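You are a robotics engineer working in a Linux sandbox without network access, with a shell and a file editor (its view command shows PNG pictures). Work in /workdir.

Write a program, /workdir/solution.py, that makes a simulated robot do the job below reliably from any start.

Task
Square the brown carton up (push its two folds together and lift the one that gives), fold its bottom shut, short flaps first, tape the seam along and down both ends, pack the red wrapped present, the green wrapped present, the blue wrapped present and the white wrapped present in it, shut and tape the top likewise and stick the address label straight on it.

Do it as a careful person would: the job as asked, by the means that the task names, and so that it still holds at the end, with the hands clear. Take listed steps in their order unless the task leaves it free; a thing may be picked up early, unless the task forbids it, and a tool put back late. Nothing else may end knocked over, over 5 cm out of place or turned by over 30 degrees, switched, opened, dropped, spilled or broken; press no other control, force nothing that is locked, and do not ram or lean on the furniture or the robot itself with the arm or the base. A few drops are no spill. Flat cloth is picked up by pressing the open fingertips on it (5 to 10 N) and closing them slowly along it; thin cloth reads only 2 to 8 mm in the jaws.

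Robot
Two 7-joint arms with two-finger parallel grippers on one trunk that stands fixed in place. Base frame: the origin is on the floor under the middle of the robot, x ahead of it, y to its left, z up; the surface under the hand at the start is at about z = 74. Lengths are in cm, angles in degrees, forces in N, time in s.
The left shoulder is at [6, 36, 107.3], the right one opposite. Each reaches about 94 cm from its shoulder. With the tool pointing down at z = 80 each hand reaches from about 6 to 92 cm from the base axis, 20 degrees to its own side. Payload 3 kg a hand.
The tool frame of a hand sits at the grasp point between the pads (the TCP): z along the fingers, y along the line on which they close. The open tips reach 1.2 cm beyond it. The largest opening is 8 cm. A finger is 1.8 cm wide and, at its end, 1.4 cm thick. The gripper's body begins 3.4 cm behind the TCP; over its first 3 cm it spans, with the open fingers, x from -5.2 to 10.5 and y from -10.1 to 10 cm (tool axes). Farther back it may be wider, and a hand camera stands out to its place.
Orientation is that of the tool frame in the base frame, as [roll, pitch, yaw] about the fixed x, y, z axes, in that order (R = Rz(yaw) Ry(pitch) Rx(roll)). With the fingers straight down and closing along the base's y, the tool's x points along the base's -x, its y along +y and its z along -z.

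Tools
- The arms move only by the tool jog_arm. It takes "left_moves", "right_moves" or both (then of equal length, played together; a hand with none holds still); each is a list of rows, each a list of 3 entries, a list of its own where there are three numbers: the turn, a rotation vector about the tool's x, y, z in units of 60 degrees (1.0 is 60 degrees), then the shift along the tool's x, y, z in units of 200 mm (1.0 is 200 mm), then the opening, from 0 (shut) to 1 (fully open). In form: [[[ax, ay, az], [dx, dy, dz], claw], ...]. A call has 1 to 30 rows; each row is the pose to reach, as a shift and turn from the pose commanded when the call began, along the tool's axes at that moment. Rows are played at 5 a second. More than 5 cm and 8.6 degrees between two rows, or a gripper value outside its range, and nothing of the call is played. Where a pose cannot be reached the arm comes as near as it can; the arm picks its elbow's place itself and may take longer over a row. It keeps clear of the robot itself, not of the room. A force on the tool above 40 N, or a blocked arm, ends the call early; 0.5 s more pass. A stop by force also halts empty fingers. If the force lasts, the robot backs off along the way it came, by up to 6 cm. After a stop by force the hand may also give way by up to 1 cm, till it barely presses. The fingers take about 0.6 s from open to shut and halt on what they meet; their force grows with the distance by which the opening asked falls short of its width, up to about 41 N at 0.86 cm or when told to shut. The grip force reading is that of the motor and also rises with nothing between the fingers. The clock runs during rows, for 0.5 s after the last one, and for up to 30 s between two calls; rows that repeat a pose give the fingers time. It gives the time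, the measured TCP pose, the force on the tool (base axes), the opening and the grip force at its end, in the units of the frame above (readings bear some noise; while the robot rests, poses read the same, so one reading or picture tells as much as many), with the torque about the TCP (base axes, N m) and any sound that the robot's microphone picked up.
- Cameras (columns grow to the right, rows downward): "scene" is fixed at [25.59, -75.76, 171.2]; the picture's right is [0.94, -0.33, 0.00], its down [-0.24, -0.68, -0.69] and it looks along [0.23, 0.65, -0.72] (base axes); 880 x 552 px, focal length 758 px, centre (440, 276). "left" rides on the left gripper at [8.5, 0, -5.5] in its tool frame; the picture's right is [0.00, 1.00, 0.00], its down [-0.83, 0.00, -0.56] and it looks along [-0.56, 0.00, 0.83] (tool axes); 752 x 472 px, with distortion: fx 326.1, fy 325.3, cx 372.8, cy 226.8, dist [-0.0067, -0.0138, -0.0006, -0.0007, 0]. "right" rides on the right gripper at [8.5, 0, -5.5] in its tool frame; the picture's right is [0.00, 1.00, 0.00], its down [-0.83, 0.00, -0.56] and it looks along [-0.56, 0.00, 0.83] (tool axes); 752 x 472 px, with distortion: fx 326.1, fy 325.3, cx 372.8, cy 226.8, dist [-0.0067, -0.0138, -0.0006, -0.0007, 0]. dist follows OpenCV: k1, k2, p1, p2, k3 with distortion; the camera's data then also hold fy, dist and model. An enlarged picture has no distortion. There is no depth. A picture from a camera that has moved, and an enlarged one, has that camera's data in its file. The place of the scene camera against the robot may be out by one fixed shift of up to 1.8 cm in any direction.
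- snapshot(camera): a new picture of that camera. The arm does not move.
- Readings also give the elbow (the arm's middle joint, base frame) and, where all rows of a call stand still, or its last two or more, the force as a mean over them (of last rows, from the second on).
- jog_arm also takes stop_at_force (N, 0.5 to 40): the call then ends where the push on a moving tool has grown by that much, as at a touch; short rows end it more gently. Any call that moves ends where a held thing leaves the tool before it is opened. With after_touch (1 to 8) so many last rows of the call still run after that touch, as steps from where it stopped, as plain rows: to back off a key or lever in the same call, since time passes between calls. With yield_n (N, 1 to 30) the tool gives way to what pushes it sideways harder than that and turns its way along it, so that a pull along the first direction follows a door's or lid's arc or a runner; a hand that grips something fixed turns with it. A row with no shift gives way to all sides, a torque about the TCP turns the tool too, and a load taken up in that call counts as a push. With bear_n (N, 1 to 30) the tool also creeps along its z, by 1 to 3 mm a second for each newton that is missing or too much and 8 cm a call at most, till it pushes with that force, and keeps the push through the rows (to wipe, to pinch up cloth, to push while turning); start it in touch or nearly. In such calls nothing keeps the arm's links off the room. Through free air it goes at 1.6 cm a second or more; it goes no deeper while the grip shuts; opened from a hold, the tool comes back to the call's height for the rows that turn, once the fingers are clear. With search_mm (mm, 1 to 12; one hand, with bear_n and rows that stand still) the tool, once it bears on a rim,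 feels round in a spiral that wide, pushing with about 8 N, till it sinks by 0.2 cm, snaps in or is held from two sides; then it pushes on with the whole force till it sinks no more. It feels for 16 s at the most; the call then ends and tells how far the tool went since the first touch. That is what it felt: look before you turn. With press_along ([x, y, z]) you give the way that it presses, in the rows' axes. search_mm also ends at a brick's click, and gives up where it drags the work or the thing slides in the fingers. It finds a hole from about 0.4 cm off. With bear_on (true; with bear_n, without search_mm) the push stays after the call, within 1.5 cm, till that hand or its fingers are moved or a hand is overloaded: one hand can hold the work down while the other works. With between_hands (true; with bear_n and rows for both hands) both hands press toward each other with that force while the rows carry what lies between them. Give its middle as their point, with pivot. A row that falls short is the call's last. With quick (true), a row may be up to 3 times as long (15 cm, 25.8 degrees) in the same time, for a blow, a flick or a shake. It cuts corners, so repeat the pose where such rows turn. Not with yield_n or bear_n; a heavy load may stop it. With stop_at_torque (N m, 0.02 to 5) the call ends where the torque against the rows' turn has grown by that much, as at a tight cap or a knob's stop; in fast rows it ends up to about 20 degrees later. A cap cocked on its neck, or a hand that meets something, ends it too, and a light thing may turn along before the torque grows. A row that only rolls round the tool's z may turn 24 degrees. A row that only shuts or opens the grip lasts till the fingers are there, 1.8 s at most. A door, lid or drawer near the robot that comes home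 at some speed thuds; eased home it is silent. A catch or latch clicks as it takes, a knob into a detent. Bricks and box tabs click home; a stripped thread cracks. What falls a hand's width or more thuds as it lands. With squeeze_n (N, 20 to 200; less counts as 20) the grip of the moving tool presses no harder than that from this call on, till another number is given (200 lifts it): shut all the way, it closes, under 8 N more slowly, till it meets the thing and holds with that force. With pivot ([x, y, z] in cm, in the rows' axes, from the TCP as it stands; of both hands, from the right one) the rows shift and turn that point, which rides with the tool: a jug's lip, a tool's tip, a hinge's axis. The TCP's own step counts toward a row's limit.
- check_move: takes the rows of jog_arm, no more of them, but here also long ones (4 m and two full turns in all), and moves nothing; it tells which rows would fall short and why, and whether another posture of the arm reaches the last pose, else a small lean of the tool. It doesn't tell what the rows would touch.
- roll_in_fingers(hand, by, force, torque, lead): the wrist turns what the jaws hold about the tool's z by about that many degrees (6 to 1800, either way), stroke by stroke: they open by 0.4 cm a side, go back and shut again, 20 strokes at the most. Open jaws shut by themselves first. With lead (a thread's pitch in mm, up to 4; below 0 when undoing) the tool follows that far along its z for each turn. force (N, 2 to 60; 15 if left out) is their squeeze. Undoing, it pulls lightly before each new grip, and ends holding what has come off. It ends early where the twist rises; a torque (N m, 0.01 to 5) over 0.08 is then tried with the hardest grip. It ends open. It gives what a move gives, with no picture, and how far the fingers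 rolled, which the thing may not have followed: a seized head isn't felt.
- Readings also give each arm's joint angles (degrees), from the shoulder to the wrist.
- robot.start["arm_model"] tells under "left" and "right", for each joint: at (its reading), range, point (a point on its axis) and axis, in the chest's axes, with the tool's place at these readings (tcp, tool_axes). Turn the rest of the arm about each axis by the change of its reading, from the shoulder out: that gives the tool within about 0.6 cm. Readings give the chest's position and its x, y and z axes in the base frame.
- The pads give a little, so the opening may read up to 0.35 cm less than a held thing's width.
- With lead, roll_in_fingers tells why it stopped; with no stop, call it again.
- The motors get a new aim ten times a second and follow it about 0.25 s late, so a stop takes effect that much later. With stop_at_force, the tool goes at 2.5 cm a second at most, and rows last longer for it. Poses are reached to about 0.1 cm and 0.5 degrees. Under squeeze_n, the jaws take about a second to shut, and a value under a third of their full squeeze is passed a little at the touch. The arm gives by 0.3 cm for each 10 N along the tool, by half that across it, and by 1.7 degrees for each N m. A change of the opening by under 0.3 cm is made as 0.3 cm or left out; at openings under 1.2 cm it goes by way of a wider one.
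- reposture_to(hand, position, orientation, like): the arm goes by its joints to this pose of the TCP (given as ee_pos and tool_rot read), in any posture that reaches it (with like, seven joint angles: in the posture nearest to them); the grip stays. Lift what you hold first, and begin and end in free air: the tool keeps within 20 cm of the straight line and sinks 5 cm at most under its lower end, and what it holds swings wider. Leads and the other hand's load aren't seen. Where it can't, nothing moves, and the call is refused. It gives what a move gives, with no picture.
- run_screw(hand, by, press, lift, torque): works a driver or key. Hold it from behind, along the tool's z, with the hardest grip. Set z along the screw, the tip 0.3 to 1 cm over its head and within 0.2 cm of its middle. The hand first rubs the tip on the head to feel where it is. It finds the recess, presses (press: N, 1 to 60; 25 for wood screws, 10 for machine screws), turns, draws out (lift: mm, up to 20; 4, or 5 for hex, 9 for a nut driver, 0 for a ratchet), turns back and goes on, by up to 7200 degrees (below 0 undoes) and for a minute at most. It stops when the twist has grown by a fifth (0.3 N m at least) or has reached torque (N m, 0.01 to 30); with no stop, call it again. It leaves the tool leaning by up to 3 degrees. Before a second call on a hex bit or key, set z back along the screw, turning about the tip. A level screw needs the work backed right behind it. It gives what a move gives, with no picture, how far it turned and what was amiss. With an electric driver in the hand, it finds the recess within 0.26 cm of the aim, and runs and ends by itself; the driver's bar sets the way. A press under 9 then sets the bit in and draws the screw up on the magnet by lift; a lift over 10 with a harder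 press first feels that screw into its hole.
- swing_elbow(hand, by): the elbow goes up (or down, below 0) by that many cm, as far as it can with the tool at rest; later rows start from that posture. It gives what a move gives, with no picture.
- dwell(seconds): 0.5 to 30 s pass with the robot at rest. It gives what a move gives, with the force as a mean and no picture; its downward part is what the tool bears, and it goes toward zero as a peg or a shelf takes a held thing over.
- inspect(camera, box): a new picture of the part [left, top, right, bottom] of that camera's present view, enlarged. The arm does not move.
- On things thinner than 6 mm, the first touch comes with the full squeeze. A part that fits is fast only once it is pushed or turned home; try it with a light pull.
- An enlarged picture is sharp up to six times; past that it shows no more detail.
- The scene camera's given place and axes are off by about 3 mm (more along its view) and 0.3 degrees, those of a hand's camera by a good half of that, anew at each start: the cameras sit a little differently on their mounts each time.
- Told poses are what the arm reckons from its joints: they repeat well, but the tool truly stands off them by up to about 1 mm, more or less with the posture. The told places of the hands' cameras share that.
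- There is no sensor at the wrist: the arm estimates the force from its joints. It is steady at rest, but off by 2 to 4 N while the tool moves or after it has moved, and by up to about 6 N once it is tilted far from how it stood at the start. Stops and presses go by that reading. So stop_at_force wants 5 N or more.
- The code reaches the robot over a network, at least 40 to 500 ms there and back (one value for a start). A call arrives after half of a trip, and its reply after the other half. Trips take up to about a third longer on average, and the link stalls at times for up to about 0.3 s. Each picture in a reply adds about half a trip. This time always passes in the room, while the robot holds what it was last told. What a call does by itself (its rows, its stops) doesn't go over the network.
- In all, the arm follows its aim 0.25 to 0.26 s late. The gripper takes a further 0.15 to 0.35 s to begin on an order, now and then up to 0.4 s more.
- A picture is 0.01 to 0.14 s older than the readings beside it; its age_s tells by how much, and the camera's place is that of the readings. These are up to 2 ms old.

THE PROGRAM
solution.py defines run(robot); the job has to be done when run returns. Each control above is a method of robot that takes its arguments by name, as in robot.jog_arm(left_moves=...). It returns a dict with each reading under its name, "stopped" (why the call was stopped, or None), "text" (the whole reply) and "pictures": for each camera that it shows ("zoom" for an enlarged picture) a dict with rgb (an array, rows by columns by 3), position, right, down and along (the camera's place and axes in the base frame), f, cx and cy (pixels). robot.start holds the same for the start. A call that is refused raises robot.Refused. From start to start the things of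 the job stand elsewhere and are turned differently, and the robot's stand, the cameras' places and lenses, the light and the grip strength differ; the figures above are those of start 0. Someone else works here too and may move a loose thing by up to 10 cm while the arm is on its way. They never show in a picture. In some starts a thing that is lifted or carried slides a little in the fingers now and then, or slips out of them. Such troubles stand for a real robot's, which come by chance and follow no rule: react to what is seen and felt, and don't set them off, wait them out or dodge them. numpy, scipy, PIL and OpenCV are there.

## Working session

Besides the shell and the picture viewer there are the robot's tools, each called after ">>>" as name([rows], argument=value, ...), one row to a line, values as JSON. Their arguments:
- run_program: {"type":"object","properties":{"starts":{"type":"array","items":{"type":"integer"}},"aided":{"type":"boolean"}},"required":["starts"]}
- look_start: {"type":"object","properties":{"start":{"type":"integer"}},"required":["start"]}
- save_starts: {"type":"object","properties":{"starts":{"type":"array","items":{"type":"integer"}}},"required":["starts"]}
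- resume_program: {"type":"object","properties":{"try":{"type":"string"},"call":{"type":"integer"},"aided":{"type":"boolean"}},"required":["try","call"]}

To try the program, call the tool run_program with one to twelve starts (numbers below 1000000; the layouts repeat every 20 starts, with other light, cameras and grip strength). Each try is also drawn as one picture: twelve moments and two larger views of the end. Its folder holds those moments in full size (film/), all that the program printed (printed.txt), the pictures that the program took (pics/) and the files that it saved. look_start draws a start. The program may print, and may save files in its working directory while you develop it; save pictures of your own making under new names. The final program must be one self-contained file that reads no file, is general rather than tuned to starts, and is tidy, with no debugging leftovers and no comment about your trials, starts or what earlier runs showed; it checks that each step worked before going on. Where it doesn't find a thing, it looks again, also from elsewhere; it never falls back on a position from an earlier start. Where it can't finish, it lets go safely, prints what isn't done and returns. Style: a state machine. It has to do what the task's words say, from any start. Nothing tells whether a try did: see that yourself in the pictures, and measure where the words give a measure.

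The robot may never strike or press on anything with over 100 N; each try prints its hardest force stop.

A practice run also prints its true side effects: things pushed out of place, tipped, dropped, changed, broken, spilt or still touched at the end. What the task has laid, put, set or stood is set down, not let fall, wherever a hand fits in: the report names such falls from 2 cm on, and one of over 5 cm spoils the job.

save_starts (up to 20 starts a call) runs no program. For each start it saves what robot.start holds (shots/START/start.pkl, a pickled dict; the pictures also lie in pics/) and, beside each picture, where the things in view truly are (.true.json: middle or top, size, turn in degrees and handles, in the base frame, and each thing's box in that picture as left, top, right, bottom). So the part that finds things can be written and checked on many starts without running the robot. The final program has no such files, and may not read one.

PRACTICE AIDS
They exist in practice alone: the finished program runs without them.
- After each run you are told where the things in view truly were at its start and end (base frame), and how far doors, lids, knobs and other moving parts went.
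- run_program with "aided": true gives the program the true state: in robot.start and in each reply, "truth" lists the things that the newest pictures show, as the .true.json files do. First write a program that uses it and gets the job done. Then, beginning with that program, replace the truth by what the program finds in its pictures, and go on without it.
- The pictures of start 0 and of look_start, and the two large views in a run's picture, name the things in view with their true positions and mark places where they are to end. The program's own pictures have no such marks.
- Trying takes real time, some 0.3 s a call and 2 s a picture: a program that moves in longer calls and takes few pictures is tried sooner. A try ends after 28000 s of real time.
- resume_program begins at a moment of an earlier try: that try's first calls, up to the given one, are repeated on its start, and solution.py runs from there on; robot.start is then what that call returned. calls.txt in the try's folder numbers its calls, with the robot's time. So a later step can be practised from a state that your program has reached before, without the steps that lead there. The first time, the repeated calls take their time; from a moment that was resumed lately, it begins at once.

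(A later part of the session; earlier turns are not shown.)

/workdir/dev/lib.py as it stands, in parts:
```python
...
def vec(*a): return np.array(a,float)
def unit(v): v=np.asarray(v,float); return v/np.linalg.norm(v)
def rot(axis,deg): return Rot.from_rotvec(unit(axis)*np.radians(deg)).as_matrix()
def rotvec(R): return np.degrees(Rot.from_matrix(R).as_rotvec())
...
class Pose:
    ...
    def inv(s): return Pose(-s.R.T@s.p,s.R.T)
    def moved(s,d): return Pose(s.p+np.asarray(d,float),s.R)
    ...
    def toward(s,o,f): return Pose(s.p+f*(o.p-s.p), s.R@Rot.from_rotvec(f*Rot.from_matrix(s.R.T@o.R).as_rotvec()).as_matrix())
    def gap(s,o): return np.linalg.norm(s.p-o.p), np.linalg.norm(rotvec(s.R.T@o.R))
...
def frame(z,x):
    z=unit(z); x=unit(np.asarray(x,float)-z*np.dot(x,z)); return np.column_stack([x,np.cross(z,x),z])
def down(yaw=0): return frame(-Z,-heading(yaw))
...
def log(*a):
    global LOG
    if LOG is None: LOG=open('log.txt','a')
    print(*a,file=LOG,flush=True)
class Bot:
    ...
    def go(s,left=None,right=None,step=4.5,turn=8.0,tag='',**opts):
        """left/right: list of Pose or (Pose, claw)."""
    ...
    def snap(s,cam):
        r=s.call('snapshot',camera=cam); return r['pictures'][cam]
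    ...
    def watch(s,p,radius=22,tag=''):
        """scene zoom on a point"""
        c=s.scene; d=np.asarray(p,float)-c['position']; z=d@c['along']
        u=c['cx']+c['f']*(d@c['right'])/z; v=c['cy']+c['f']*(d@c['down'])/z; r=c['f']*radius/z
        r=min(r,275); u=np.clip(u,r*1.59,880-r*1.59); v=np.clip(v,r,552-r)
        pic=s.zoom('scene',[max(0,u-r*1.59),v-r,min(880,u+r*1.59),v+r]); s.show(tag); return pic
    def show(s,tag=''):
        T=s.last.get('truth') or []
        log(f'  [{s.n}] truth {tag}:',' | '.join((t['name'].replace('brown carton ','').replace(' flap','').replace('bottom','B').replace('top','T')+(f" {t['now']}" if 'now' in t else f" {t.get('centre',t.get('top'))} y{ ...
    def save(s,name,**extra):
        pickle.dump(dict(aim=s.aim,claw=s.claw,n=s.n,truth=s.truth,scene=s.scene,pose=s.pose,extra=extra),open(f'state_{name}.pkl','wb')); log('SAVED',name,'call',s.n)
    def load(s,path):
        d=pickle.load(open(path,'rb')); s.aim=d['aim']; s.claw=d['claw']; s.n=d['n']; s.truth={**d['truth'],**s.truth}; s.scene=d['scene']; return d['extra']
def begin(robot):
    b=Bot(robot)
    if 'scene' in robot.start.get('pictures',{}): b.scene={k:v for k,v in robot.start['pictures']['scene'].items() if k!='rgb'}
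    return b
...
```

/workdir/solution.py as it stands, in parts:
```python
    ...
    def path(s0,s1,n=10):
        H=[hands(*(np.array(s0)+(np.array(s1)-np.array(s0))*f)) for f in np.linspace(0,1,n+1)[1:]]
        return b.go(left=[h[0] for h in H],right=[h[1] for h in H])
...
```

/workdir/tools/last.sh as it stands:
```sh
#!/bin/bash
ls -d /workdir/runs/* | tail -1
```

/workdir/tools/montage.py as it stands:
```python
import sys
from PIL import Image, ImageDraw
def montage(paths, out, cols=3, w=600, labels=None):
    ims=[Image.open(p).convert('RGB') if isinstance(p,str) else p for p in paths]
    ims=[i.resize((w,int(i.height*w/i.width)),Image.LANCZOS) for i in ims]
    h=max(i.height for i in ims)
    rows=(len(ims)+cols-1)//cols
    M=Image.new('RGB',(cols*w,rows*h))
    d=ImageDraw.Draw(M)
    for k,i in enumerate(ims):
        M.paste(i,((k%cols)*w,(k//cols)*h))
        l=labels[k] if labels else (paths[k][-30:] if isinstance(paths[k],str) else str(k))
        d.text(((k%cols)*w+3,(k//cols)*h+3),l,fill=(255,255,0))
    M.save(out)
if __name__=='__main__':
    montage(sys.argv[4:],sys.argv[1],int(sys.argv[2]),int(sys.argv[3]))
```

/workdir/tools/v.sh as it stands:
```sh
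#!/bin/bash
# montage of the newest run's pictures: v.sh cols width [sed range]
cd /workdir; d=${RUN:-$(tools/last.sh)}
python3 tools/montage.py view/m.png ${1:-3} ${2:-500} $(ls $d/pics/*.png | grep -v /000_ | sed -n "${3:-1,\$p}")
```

View /workdir/view/m2.png

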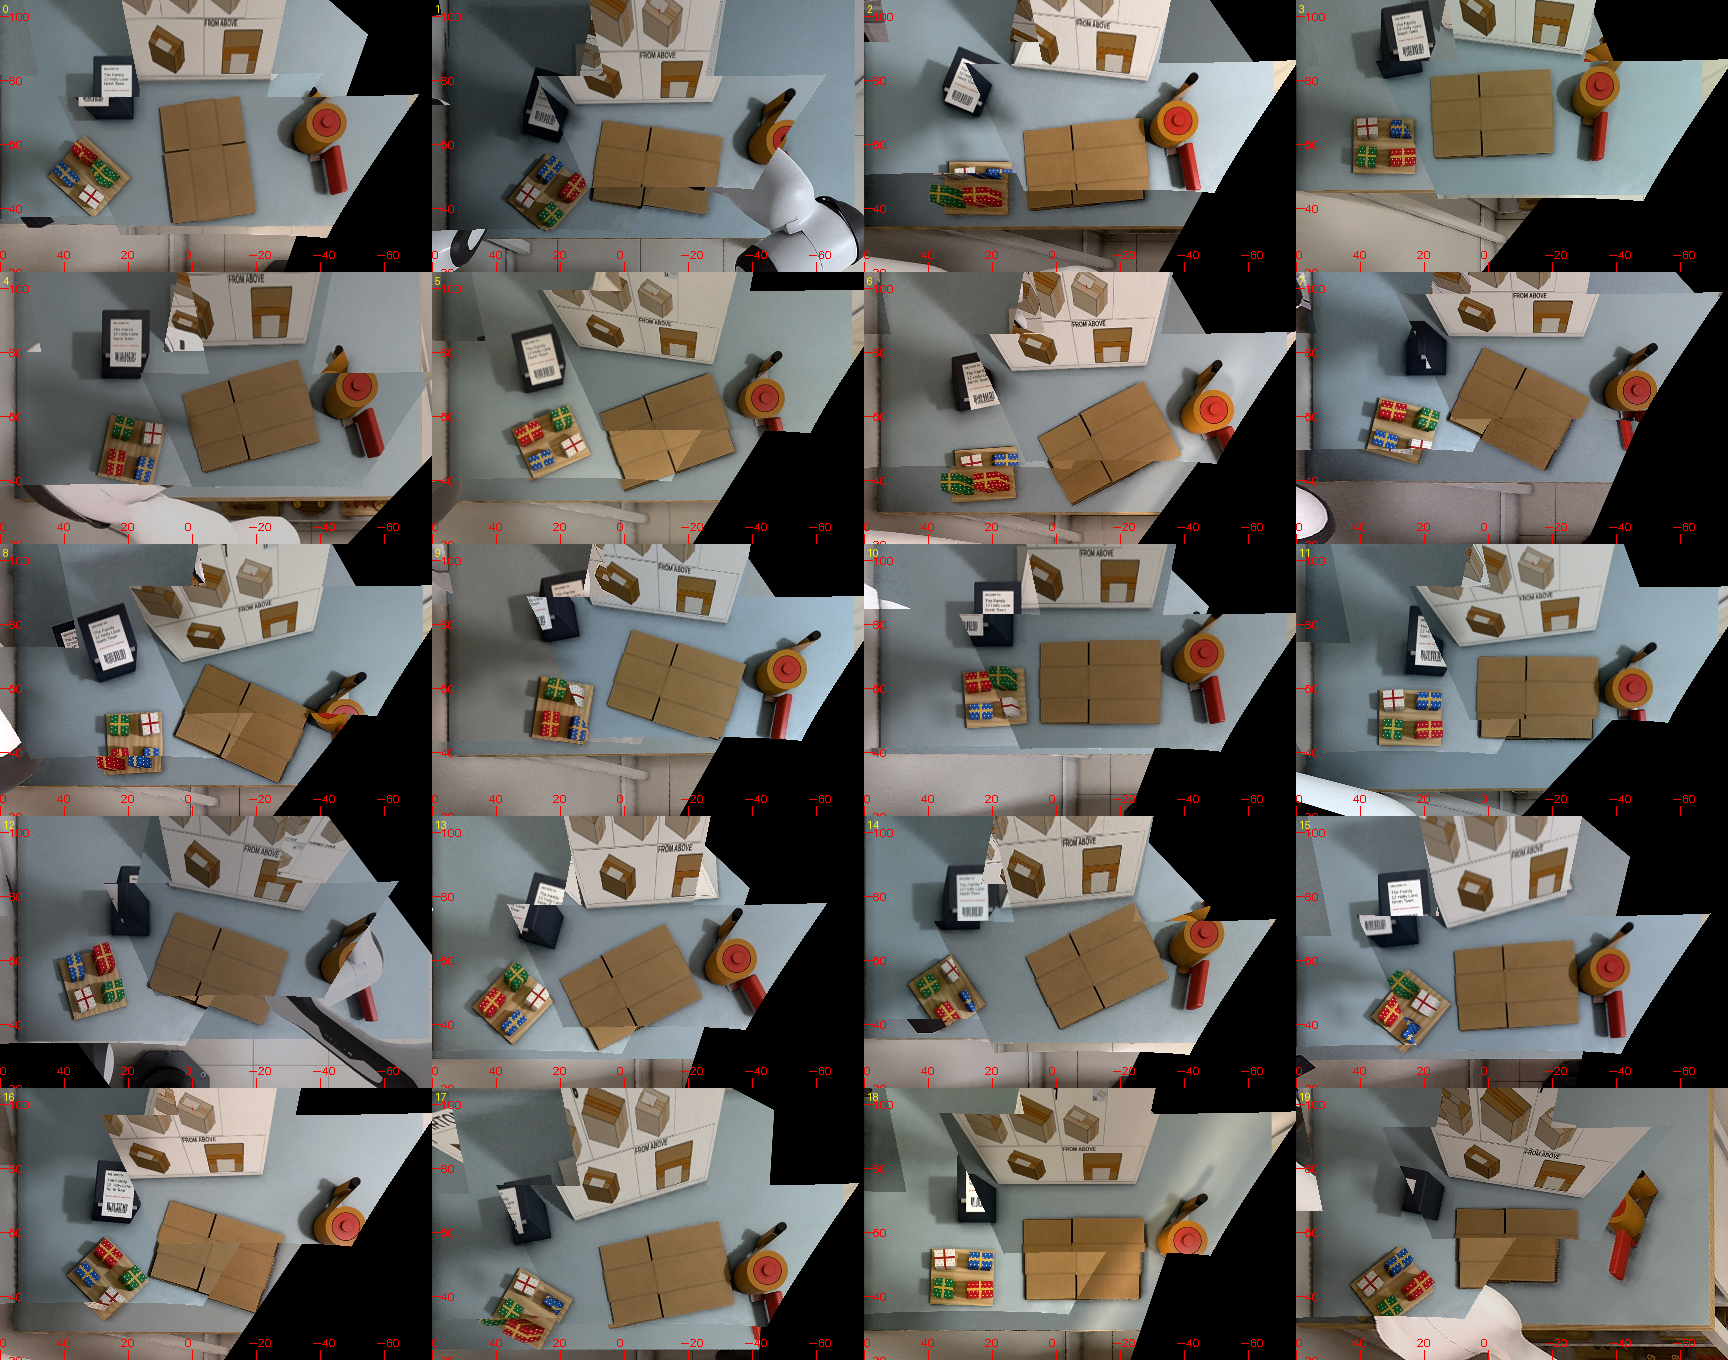

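```bash
cd /workdir
cat > dev/kin.py <<'E'
from lib import *
import pickle
M=pickle.load(open('/workdir/shots/0/start.pkl','rb'))['arm_model']
CH=vec(0,0,107.28)
def rod(a,t):
    K=np.array([[0,-a[2],a[1]],[a[2],0,-a[0]],[-a[1],a[0],0]]); return np.eye(3)+np.sin(t)*K+(1-np.cos(t))*K@K
def fk(h,q):
    m=M[h]; R=np.eye(3); p=np.zeros(3); A=[];P=[]
    for i in range(7):
        a=unit(m['axis'][i]); c=np.array(m['point'][i]); A.append(R@a); P.append(R@c+p+CH)
        Q=rod(a,np.radians(q[i]-m['at'][i])); p=p+R@(c-Q@c); R=R@Q
    return Pose(R@np.array(m['tcp'])+p+CH,R@np.array(m['tool_axes']).T),np.array(A),np.array(P)
def ik(h,T,q,it=60,pull=0.0):
    q=np.array(q,float); lo,hi=np.array(M[h]['range']).T; mid=(lo+hi)/2; half=(hi-lo)/2
    for k in range(it):
        F,A,P=fk(h,q); e=np.r_[(T.p-F.p)/20,np.radians(rotvec(T.R@F.R.T))]
        if np.abs(e).max()<2e-4 and k>2: break
        J=np.vstack([np.cross(A,F.p-P).T/20,A.T])
        u=(q-mid)/half; w=1/(1+ 30*np.abs(u)**8); Jw=J*w
        Ji=Jw.T@np.linalg.inv(Jw@J.T+1e-4*np.eye(6))
        g=-0.05*np.sign(u)*np.abs(u)**7*(k<it-15)
        d=Ji@e+(np.eye(7)-Ji@J)@g; d*=min(1,0.25/max(np.abs(d).max(),1e-9))
        q=np.clip(q+np.degrees(d),lo,hi)
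    F,_,P=fk(h,q); return q,F.gap(T),np.min(np.minimum(q-lo,hi-q)),P
def follow(h,poses,q=None,verbose=True):
    q=np.array(M[h]['at']) if q is None else q; cur=fk(h,q)[0]; worst=(0,0,999)
    for T in poses:
        d,a=cur.gap(T); n=int(max(1,d/5,a/10)); w=[0,0,999]
        for k in range(1,n+1):
            q,g,m,P=ik(h,cur.toward(T,k/n),q); w=[max(w[0],g[0]),max(w[1],g[1]),min(w[2],m)]
        cur=T; worst=(max(worst[0],w[0]),max(worst[1],w[1]),min(worst[2],w[2]))
        if verbose: print(h[0],T,np.round(q).astype(int).tolist(),'err %.1f %.1f margin %.0f'%tuple(w),'elbow',P[3].round().tolist(),'wrist',P[5].round().tolist())
    return q,worst
E
python3 - <<'E'
import sys; sys.path.insert(0,'dev')
from kin import *
def pitched(p,yaw=0): return rot(Y,-p)@down(yaw)   # p>0: pointing forward
for x in (40,52):
  for h,y in (('left',5),('right',-17)):
    print('camera down'); follow(h,[Pose([x,y,100],pitched(0)),Pose([x,y,83],pitched(65)),Pose([x,y,83],pitched(90)),Pose([x+10,y,98],pitched(-25)),Pose([x+12,y,98],pitched(-45))])
    print('camera up'); follow(h,[Pose([x,y,100],pitched(0,-90 if h=='left' else 90)),Pose([x,y,100],pitched(0,180)),Pose([x,y,83],pitched(65,180)),Pose([x+10,y,98],pitched(-25,180))])
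E
```

```text
camera down
l P([40.0, 5.0, 100.0] z[0.0, 0.0, -1.0] x[-1.0, 0.0, 0.0]) [15, -11, 27, 141, 6, 49, 37] err 0.0 0.0 margin 30 elbow [6.0, 32.0, 140.0] wrist [33.0, 10.0, 121.0]
l P([40.0, 5.0, 83.0] z[0.91, 0.0, -0.42] x[-0.42, 0.0, -0.91]) [-41, -78, 119, 157, 9, -18, 96] err 0.0 0.0 margin 15 elbow [-13.0, 10.0, 110.0] wrist [22.0, 14.0, 93.0]
l P([40.0, 5.0, 83.0] z[1.0, 0.0, -0.0] x[-0.0, 0.0, -1.0]) [-20, -99, 127, 153, 10, 2, 119] err 4.1 7.1 margin 0 elbow [-20.0, 19.0, 97.0] wrist [17.0, 12.0, 87.0]
l P([50.0, 5.0, 98.0] z[-0.42, 0.0, -0.91] x[-0.91, 0.0, 0.42]) [-101, -27, 125, 107, 31, 84, 12] err 0.0 0.0 margin 4 elbow [16.0, 19.0, 133.0] wrist [51.0, 7.0, 120.0]
l P([52.0, 5.0, 98.0] z[-0.71, 0.0, -0.71] x[-0.71, 0.0, 0.71]) [-114, -46, 125, 84, 43, 115, 6] err 0.0 0.0 margin 39 elbow [23.0, 15.0, 126.0] wrist [60.0, 6.0, 119.0]
camera up
l P([40.0, 5.0, 100.0] z[0.0, 0.0, -1.0] x[-0.0, 1.0, 0.0]) [29, -10, 13, 141, 3, 49, -50] err 0.0 0.0 margin 30 elbow [7.0, 33.0, 140.0] wrist [33.0, 11.0, 121.0]
l P([40.0, 5.0, 100.0] z[0.0, 0.0, -1.0] x[1.0, -0.0, 0.0]) [36, -10, 6, 141, 1, 49, -139] err 0.0 0.0 margin 33 elbow [8.0, 34.0, 140.0] wrist [33.0, 11.0, 121.0]
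l P([40.0, 5.0, 83.0] z[0.91, 0.0, -0.42] x[0.42, -0.0, 0.91]) [31, 19, 25, 149, -119, 65, -17] err 0.0 0.0 margin 22 elbow [19.0, 24.0, 135.0] wrist [25.0, 8.0, 99.0]
l P([50.0, 5.0, 98.0] z[-0.42, 0.0, -0.91] x[0.91, -0.0, -0.42]) [3, 19, 31, 109, 4, 76, -148] err 0.0 0.0 margin 26 elbow [23.0, 31.0, 135.0] wrist [52.0, 10.0, 120.0]
camera down
r P([40.0, -17.0, 100.0] z[0.0, 0.0, -1.0] x[-1.0, 0.0, 0.0]) [31, -22, -2, 153, -1, 49, 30] err 0.0 0.0 margin 21 elbow [3.0, -39.0, 140.0] wrist [32.0, -21.0, 121.0]
r P([40.0, -17.0, 83.0] z[0.91, 0.0, -0.42] x[-0.42, 0.0, -0.91]) [-45, -86, 124, 170, 4, -33, 107] err 2.8 7.1 margin 0 elbow [-12.0, -9.0, 105.0] wrist [22.0, -25.0, 94.0]
r P([40.0, -17.0, 83.0] z[1.0, 0.0, -0.0] x[-0.0, 0.0, -1.0]) [-40, -99, 149, 151, 88, -29, 56] err 0.0 0.0 margin 0 elbow [-14.0, -13.0, 95.0] wrist [19.0, -24.0, 78.0]
r P([50.0, -17.0, 98.0] z[-0.42, 0.0, -0.91] x[-0.91, 0.0, 0.42]) [-12, 10, 34, 120, 4, 75, 20] err 3.6 9.2 margin 0 elbow [19.0, -34.0, 137.0] wrist [51.0, -20.0, 120.0]
r P([52.0, -17.0, 98.0] z[-0.71, 0.0, -0.71] x[-0.71, 0.0, 0.71]) [-11, 28, 32, 99, 3, 99, 24] err 0.0 0.0 margin 64 elbow [27.0, -36.0, 132.0] wrist [61.0, -21.0, 118.0]
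camera up
r P([40.0, -17.0, 100.0] z[0.0, 0.0, -1.0] x[-0.0, -1.0, 0.0]) [43, -23, -14, 153, -7, 49, -56] err 0.0 0.0 margin 21 elbow [4.0, -41.0, 140.0] wrist [33.0, -22.0, 121.0]
r P([40.0, -17.0, 100.0] z[0.0, 0.0, -1.0] x[1.0, -0.0, 0.0]) [58, -25, -30, 153, -16, 51, -139] err 0.0 0.0 margin 21 elbow [6.0, -44.0, 139.0] wrist [33.0, -23.0, 121.0]
r P([40.0, -17.0, 83.0] z[0.91, 0.0, -0.42] x[0.42, -0.0, 0.91]) [40, 10, 4, 163, -134, 61, -6] err 0.0 0.0 margin 9 elbow [16.0, -27.0, 137.0] wrist [25.0, -18.0, 100.0]
r P([50.0, -17.0, 98.0] z[-0.42, 0.0, -0.91] x[0.91, -0.0, -0.42]) [38, 9, -19, 120, 11, 76, -166] err 0.0 0.0 margin 14 elbow [17.0, -30.0, 137.0] wrist [51.0, -19.0, 120.0]
camera down
l P([52.0, 5.0, 100.0] z[0.0, 0.0, -1.0] x[-1.0, 0.0, 0.0]) [13, 6, 22, 122, -3, 52, 36] err 0.0 0.0 margin 35 elbow [16.0, 31.0, 138.0] wrist [45.0, 10.0, 121.0]
l P([52.0, 5.0, 83.0] z[0.91, 0.0, -0.42] x[-0.42, 0.0, -0.91]) [-37, 78, 69, 142, -160, 93, 116] err 0.0 0.0 margin 3 elbow [36.0, 49.0, 111.0] wrist [35.0, 13.0, 95.0]
l P([52.0, 5.0, 83.0] z[1.0, 0.0, -0.0] x[-0.0, 0.0, -1.0]) [-22, 68, 55, 142, -164, 110, 119] err 4.5 20.1 margin 0 elbow [37.0, 41.0, 115.0] wrist [31.0, 12.0, 89.0]
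l P([62.0, 5.0, 98.0] z[-0.42, 0.0, -0.91] x[-0.91, 0.0, 0.42]) [-20, 77, 90, 74, -56, 108, 58] err 2.2 8.8 margin 0 elbow [38.0, 39.0, 114.0] wrist [67.0, 12.0, 119.0]
l P([64.0, 5.0, 98.0] z[-0.71, 0.0, -0.71] x[-0.71, 0.0, 0.71]) [15, 67, 25, 30, -1, 125, 33] err 1.1 0.5 margin 22 elbow [36.0, 25.0, 113.0] wrist [72.0, 10.0, 118.0]
camera up
l P([52.0, 5.0, 100.0] z[0.0, 0.0, -1.0] x[-0.0, 1.0, 0.0]) [21, 6, 13, 122, -2, 52, -55] err 0.0 0.0 margin 33 elbow [16.0, 30.0, 138.0] wrist [45.0, 10.0, 121.0]
l P([52.0, 5.0, 100.0] z[0.0, 0.0, -1.0] x[1.0, -0.0, 0.0]) [17, 6, 18, 122, -2, 52, -144] err 0.0 0.0 margin 52 elbow [16.0, 30.0, 138.0] wrist [45.0, 10.0, 121.0]
l P([52.0, 5.0, 83.0] z[0.91, 0.0, -0.42] x[0.42, -0.0, 0.91]) [39, 25, 3, 135, -128, 52, -18] err 0.0 0.0 margin 36 elbow [22.0, 23.0, 132.0] wrist [37.0, 8.0, 99.0]
l P([62.0, 5.0, 98.0] z[-0.42, 0.0, -0.91] x[0.91, -0.0, -0.42]) [6, 39, 28, 78, -4, 89, -148] err 0.0 0.0 margin 42 elbow [31.0, 30.0, 127.0] wrist [64.0, 10.0, 120.0]
camera down
r P([52.0, -17.0, 100.0] z[0.0, 0.0, -1.0] x[-1.0, 0.0, 0.0]) [28, -3, -6, 134, 0, 50, 23] err 0.0 0.0 margin 39 elbow [12.0, -34.0, 139.0] wrist [44.0, -20.0, 121.0]
r P([52.0, -17.0, 83.0] z[0.91, 0.0, -0.42] x[-0.42, 0.0, -0.91]) [-57, 66, 67, 153, -164, 80, 119] err 0.6 2.1 margin 0 elbow [29.0, -57.0, 117.0] wrist [35.0, -25.0, 96.0]
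r P([52.0, -17.0, 83.0] z[1.0, 0.0, -0.0] x[-0.0, 0.0, -1.0]) [-39, 57, 52, 155, -164, 102, 119] err 7.7 30.5 margin 0 elbow [33.0, -50.0, 120.0] wrist [31.0, -24.0, 91.0]
r P([62.0, -17.0, 98.0] z[-0.42, 0.0, -0.91] x[-0.91, 0.0, 0.42]) [-38, 68, 85, 88, -49, 103, 50] err 4.9 17.1 margin 0 elbow [34.0, -48.0, 119.0] wrist [66.0, -24.0, 119.0]
r P([64.0, -17.0, 98.0] z[-0.71, 0.0, -0.71] x[-0.71, 0.0, 0.71]) [-17, 72, 74, 54, -38, 125, 42] err 0.0 0.0 margin 27 elbow [38.0, -38.0, 115.0] wrist [74.0, -23.0, 117.0]
camera up
r P([52.0, -17.0, 100.0] z[0.0, 0.0, -1.0] x[-0.0, -1.0, 0.0]) [35, -3, -13, 134, -1, 50, -67] err 0.0 0.0 margin 39 elbow [12.0, -34.0, 139.0] wrist [44.0, -20.0, 121.0]
r P([52.0, -17.0, 100.0] z[0.0, 0.0, -1.0] x[1.0, -0.0, 0.0]) [38, -3, -16, 134, -1, 50, -157] err 0.0 0.0 margin 40 elbow [12.0, -34.0, 139.0] wrist [44.0, -20.0, 121.0]
r P([52.0, -17.0, 83.0] z[0.91, 0.0, -0.42] x[0.42, -0.0, 0.91]) [31, 18, -2, 147, -145, 52, -9] err 0.0 0.0 margin 19 elbow [21.0, -27.0, 135.0] wrist [37.0, -18.0, 100.0]
r P([62.0, -17.0, 98.0] z[-0.42, 0.0, -0.91] x[0.91, -0.0, -0.42]) [10, 28, 8, 91, 4, 85, -163] err 0.0 0.0 margin 22 elbow [27.0, -31.0, 132.0] wrist [63.0, -20.0, 120.0]
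```

```bash
cd /workdir; cat > solution.py <<'E'
import sys; sys.path.insert(0,'/workdir/dev')
from lib import *
def run(robot):
    b=begin(robot); b.load('/workdir/runs/009_start10/state_d.pkl')
    # carton frame: origin centre of front wall's inner face
    def hands(O,pitch,th,back=0):
        t=np.radians(th); w=vec(0,-np.cos(t),np.sin(t)); n=vec(0,np.sin(t),np.cos(t))
        Q=rot(Y,pitch); out=[]
        for s in (1,-1):
            p=vec(-11.5,11*s,0)+0.2*s*n+9*w
            z=np.cos(np.radians(25))*X-np.sin(np.radians(25))*w
            P=Pose(O+Q@p,Q@frame(z,w)); out.append(P.moved(-back*P.R[:,2]))
        return out
    O=vec(61.7,-5.3,74.4)
    b.go(left=(Pose([42,10,105],down(-100)),5),right=(Pose([42,-25,105],down(100)),5))
    b.go(left=Pose([42,8,100],down(-179)),right=Pose([42,-22,100],down(179)))
    L,R=hands(O,0,63,6); b.go(left=L.moved([0,0,6]),right=R.moved([0,0,6])); b.go(left=L,right=R)
    b.snap('left'); b.snap('right')
    L,R=hands(O,0,63); b.go(left=L,right=R,step=1.5)
    b.go(left=(L,0),right=(R,0))
    H=[hands(O+vec(0,0,1),0,t) for t in np.linspace(63,90,6)]
    b.go(left=[h[0] for h in H],right=[h[1] for h in H]); b.snap('left'); b.show('squared')
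    b.save('e')
    H=[]
    for f in np.linspace(0,1,16)[1:]:
        a=np.radians(90*f); H.append(hands(vec(61.7-14*f,-8*f-5.3*(1-f),74.4+12.5*np.sin(a)+1.5),90*f,90))
    b.go(left=[h[0] for h in H],right=[h[1] for h in H]); b.snap('left'); b.show('up')
    L,R=hands(vec(47.7,-8,86.6),90,90); b.go(left=L,right=R,step=0.5); b.snap('left'); b.show('down')
    b.save('f')
    b.go(left=(L,5),right=(R,5))
    b.go(left=L.moved([0,0,10]),right=R.moved([0,0,10]))
    b.snap('left'); b.show('free'); b.watch([55,-8,85],25,tag='free'); b.save('g')
E
```

```text
(no output)
```

>>> resume_program(try="009_start10", call=39, aided=true)

```text
start 10: the program ran to its end; ended at 72 s after 18 calls; force stops 1, the hardest at 40 N; side effects: none; picture: runs/010_start10/film.png
truly, at the start (base frame, cm): brown carton middle [61.5, -6.0, 74.2], turned -90.0 degrees; wrapped present middle [60.8, 24.4, 76.5], turned -83.0 degrees; brown carton inside top [57.0, -6.0, 81.8], turned -90.0 degrees; wrapped present middle [61.4, 14.4, 76.7], turned -90.0 degrees; wrapped present middle [52.4, 23.8, 76.2], turned -88.0 degrees; wrapped present middle [53.0, 13.8, 76.4], turned -81.0 degrees; address label middle [75.4, 19.5, 81.5], turned -90.0 degrees; brown carton back bottom flap middle [52.6, -21.0, 75.1], turned to 0.0 degrees (shut 90.0, open 0.0); brown carton front bottom flap middle [52.6, -6.0, 74.2], turned to 0.0 degrees (shut 90.0, open 0.0); brown carton right bottom flap middle [53.0, -24.5, 74.4], turned to -0.0 degrees (shut 90.0, open 0.0); brown carton left bottom flap middle [53.0, -2.5, 74.8], turned to 0.0 degrees (shut 90.0, open 0.0); brown carton back wall middle [61.5, -21.0, 75.1], turned to 178.0 degrees (shut 90.0, open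 0.0); present board middle [56.9, 19.1, 74.4], turned -86.0 degrees; brown carton right wall middle [61.5, -24.5, 74.4], turned to 2.0 degrees (shut 90.0, open 0.0); brown carton left wall middle [61.5, -2.5, 74.8], turned to 2.0 degrees (shut 90.0, open 0.0); brown carton back top flap middle [70.4, -21.0, 75.1], turned to 0.0 degrees (shut 90.0, open 0.0)
truly, at the end (base frame, cm): brown carton middle [62.1, -4.9, 74.2], turned -89.0 degrees; wrapped present middle [60.8, 24.4, 76.5], turned -83.0 degrees; wrapped present middle [61.4, 14.4, 76.7], turned -90.0 degrees; wrapped present middle [52.4, 23.8, 76.2], turned -88.0 degrees; wrapped present middle [53.0, 13.8, 76.4], turned -81.0 degrees; address label middle [75.4, 19.5, 81.5], turned -90.0 degrees; brown carton back bottom flap middle [53.3, -11.8, 87.8], turned to 1.3 degrees (shut 90.0, open 0.0); brown carton back wall middle [62.2, -11.7, 87.9], turned to 117.0 degrees (shut 90.0, open 0.0); brown carton back top flap middle [71.1, -11.6, 87.9], turned to 0.1 degrees (shut 90.0, open 0.0); brown carton left bottom flap middle [53.5, 2.7, 81.1], turned to 0.1 degrees (shut 90.0, open 0.0); brown carton right bottom flap middle [53.8, -19.6, 81.0], turned to 0.0 degrees (shut 90.0, open 0.0); brown carton left wall middle [62.0, 2.8, 81.1], turned to 63.0 degrees (shut 90.0, open 0.0); brown carton right wall middle [62.3, -19.5, 81.0], turned to 63.0 degrees (shut 90.0, open 0.0); brown carton left top flap middle [70.5, 3.0, 81.1], turned to 0.1 degrees (shut 90.0, open 0.0); brown carton right top flap middle [70.8, -19.4, 81.0], turned to 0.0 degrees (shut 90.0, open 0.0); brown carton front bottom flap middle [53.2, -5.1, 74.2], turned to 0.2 degrees (shut 90.0, open 0.0)
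truly, parts that move: brown carton back bottom flap turns from 90 (shut) to 0 (open) degrees: 0 at the start, 0 to 1.3 on the way, 1.3 at the end; brown carton front bottom flap turns from 90 (shut) to 0 (open) degrees: 0 at the start, 0 to 0.2 on the way, 0.2 at the end; brown carton right bottom flap turns from 90 (shut) to 0 (open) degrees: -0 at the start, -0 to -0 on the way, 0 at the end; brown carton left bottom flap turns from 90 (shut) to 0 (open) degrees: 0 at the start, 0 to 0.1 on the way, 0.1 at the end; brown carton back wall turns from 90 (shut) to 0 (open) degrees: 178 at the start, 45 to 178 on the way, 117 at the end; brown carton right wall turns from 90 (shut) to 0 (open) degrees: 2 at the start, 2 to 135 on the way, 63 at the end; brown carton left wall turns from 90 (shut) to 0 (open) degrees: 2 at the start, 2 to 135 on the way, 63 at the end; brown carton back top flap turns from 90 (shut) to 0 (open) degrees: 0 at the start, 0 to 0.1 on the way, 0.1 at the end
```

```bash
cd /workdir; d=$(tools/last.sh); cat $d/log.txt | cut -c1-230; tools/v.sh 3 500 '2,7p'
```

```text
#40 t=48.2  
    l P([42.05, 10.05, 104.96] z[0.0, 0.01, -1.0] x[0.17, 0.99, 0.01]) err [0.05, 0.05, -0.04] 0.4 F[-1.2, 0.5, 1.1] M[0.09, -0.19, 0.1] o4.99 g0.0 q[6, -19, 29, 140, 10, 57, -72]
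    r P([42.04, -25.08, 104.97] z[0.0, 0.0, -1.0] x[0.18, -0.98, -0.0]) err [0.04, -0.08, -0.03] 0.4 F[0.6, -2.1, -1.4] M[0.13, -0.04, 0.09] o5.03 g0.0 q[-7, -32, 23, 151, 14, 59, -95]
#41 t=50.8  
    l P([42.01, 8.04, 99.97] z[-0.0, 0.0, -1.0] x[1.0, 0.02, -0.0]) err [0.01, 0.04, -0.03] 0.2 F[-1.6, 1.1, 1.6] M[-0.03, -0.22, -0.04] o4.99 g0.1 q[17, -11, 21, 141, 5, 49, -145]
    r P([41.97, -22.14, 100.05] z[-0.0, 0.0, -1.0] x[1.0, -0.01, -0.0]) err [-0.03, -0.14, 0.05] 0.3 F[1.0, -0.2, 0.8] M[0.05, 0.05, 0.04] o5.03 g0.1 q[7, -24, 14, 154, 8, 50, -164]
#42 t=55.1  {'right hand out of reach, approached as far as the arm can': 'row 9 (row 9: joint 5 at its end (1 is at the shoulder); short by 0.7 cm and 4.0 degrees)'}
    l P([44.82, 0.75, 90.66] z[0.91, 0.2, -0.37] x[0.42, -0.41, 0.81]) err [0.06, 0.11, -0.11] 0.3 F[-2.4, -0.2, -0.7] M[0.13, -0.12, 0.05] o4.99 g0.1 q[18, 19, 41, 138, -103, 72, -61]
    r P([44.56, -21.66, 91.31] z[0.88, 0.2, -0.44] x[0.48, -0.39, 0.78]) err [-0.2, 0.06, 0.72] 4.1 F[2.6, -0.6, -0.1] M[-0.16, -0.05, -0.05] o5.03 g0.0 q[88, -31, -79, 167, -164, 48, -10]
#43 t=56.0  {'right hand out of reach, approached as far as the arm can': 'row 1 (row 1: joint 5 at its end (1 is at the shoulder); short by 3.1 cm and 2.0 degrees)'}
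    l P([44.82, 0.79, 87.78] z[0.91, 0.2, -0.37] x[0.42, -0.41, 0.81]) err [0.06, 0.15, 3.01] 0.5 F[0.0, -2.2, 0.6] M[0.07, 0.1, 0.15] o4.99 g0.0 q[19, 24, 39, 137, -106, 75, -58]
    r P([44.54, -21.68, 90.95] z[0.87, 0.2, -0.44] x[0.48, -0.39, 0.78]) err [-0.22, 0.04, 6.36] 4.3 F[1.5, -0.1, -1.7] M[-0.21, -0.29, 0.06] o5.03 g0.1 q[88, -28, -77, 167, -164, 47, -7]
#46 t=57.2  {'right hand out of reach, approached as far as the arm can': 'row 1 (row 1: joint 5 at its end (1 is at the shoulder); short by 1.1 cm and 1.0 degrees)'}
    l P([45.55, 0.97, 87.4] z[0.91, 0.2, -0.38] x[0.42, -0.42, 0.8]) err [-4.65, -0.82, 4.89] 0.4 F[-2.2, -1.4, -2.5] M[0.17, -0.29, 0.09] o4.99 g0.1 q[19, 25, 38, 137, -107, 74, -58]
    r P([44.75, -21.63, 90.76] z[0.88, 0.19, -0.44] x[0.48, -0.39, 0.78]) err [-5.45, -1.07, 8.43] 4.1 F[2.1, -1.0, 0.0] M[-0.01, -0.07, 0.1] o5.03 g0.0 q[89, -26, -77, 166, -164, 48, -5]
#47 t=58.6  {'right hand out of reach, approached as far as the arm can': 'row 1 (row 1: joint 5 at its end (1 is at the shoulder); short by 3.0 cm and 1.0 degrees)'}
    l P([45.6, 1.0, 87.38] z[0.91, 0.2, -0.38] x[0.42, -0.41, 0.8]) err [-4.6, -0.79, 4.87] 0.4 F[-1.7, -0.3, -1.3] M[0.11, -0.1, 0.08] o3.31 g0.0 q[19, 25, 38, 137, -107, 74, -58]
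    r P([44.95, -21.5, 90.41] z[0.88, 0.19, -0.44] x[0.48, -0.39, 0.78]) err [-5.25, -0.94, 8.08] 4.1 F[1.9, -0.2, -0.4] M[-0.08, -0.07, 0.09] o3.35 g0.0 q[90, -24, -77, 166, -164, 48, -2]
#48 t=59.9  {'right hand out of reach, approached as far as the arm can': 'row 1 (row 1: joint 5 at its end (1 is at the shoulder); short by 4.0 cm and 2.0 degrees)'}
    l P([45.59, 0.97, 87.88] z[0.91, 0.2, -0.38] x[0.42, -0.41, 0.8]) err [-4.61, -4.93, 3.48] 27.3 F[-2.6, -0.3, 0.9] M[0.07, 0.09, 0.05] o0.0 g26.7 q[19, 24, 39, 137, -106, 74, -58]
    r P([45.16, -21.44, 90.09] z[0.88, 0.19, -0.44] x[0.47, -0.39, 0.79]) err [-5.04, -4.94, 5.69] 25.8 F[1.3, -1.1, -0.5] M[-0.1, -0.13, 0.14] o0.0 g24.4 q[92, -21, -78, 165, -164, 48, 0]
  [49] truth squared: back wall 116.9 | right wall 63.1 | left wall 63.1 | brown carton [61.7, -5.3, 74.2] y-90.0 t0
SAVED e call 49
#50 t=61.6  {'stopped': 'stopped in row 4 (right hand): the force on the tool passed its limit at 40 N (the readings are from after the', 'stops so far': '1, the hardest at 40 N'}
    l P([45.59, 0.13, 89.45] z[0.88, 0.22, -0.42] x[0.47, -0.41, 0.78]) err [-11.11, -3.07, -10.45] 90.2 F[-2.3, -0.5, 0.8] M[0.1, 0.04, -0.01] o0.0 g26.2 q[18, 22, 40, 135, -101, 71, -63]
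    r P([48.26, -18.66, 88.65] z[0.87, 0.08, -0.49] x[0.5, -0.16, 0.85]) err [-8.44, 0.54, -11.25] 85.4 F[2.0, -1.2, -0.5] M[0.0, -0.05, -0.03] o0.78 g3.4 q[125, -12, -102, 156, -150, 45, -12]
  [51] truth up: back wall 117.0 | right wall 63.0 | left wall 63.0 | back B 1.3 | brown carton [62.1, -4.9, 74.2] y-89.0 t0
#52 t=68.3  {'stops so far': '1, the hardest at 40 N'}
    l P([56.82, 3.35, 97.99] z[-0.43, -0.0, -0.9] x[0.9, 0.0, -0.43]) err [0.12, 0.15, -0.11] 0.5 F[-1.4, -0.6, 0.9] M[0.19, -0.09, -0.01] o0.0 g26.6 q[-11, 39, 51, 90, -14, 84, -138]
    r P([56.68, -19.17, 98.1] z[-0.42, -0.0, -0.91] x[0.91, -0.01, -0.42]) err [-0.02, 0.03, 0.0] 0.5 F[0.9, -0.1, -1.7] M[0.02, 0.14, -0.16] o0.0 g0.1 q[139, -36, -113, 106, -22, 84, -144]
  [53] truth down: back wall 117.0 | right wall 63.0 | left wall 63.0 | back B 1.3
SAVED f call 53
#54 t=70.0  {'stops so far': '1, the hardest at 40 N'}
    l P([56.78, 3.37, 97.95] z[-0.43, -0.0, -0.9] x[0.9, 0.0, -0.43]) err [0.08, 0.17, -0.15] 0.5 F[-0.4, -0.2, 0.7] M[0.09, 0.0, 0.0] o5.03 g0.2 q[-11, 39, 51, 90, -14, 84, -138]
    r P([56.69, -19.18, 98.08] z[-0.42, -0.0, -0.91] x[0.91, -0.01, -0.42]) err [-0.01, 0.02, -0.02] 0.5 F[1.2, -0.6, -0.8] M[0.02, 0.09, -0.04] o4.95 g0.0 q[139, -36, -113, 106, -22, 84, -144]
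#55 t=71.4  {'stops so far': '1, the hardest at 40 N'}
    l P([56.81, 3.4, 107.97] z[-0.43, -0.0, -0.9] x[0.9, 0.0, -0.43]) err [0.11, 0.2, -0.13] 0.4 F[-0.8, -0.9, 1.5] M[0.33, -0.06, 0.02] o5.03 g0.0 q[-10, 35, 53, 81, -10, 96, -137]
    r P([56.64, -19.17, 108.08] z[-0.42, -0.0, -0.91] x[0.91, -0.01, -0.42]) err [-0.06, 0.03, -0.02] 0.5 F[1.0, -0.2, 0.3] M[-0.04, 0.01, -0.11] o4.95 g0.0 q[136, -30, -108, 98, -16, 95, -146]
  [56] truth free: back wall 117.0 | right wall 63.0 | left wall 63.0 | back B 1.3
  [57] truth free: back wall 117.0 | right wall 63.0 | left wall 63.0 | back B 1.3 | brown carton [62.1, -4.9, 74.2] y-89.0 t0
SAVED g call 57
```

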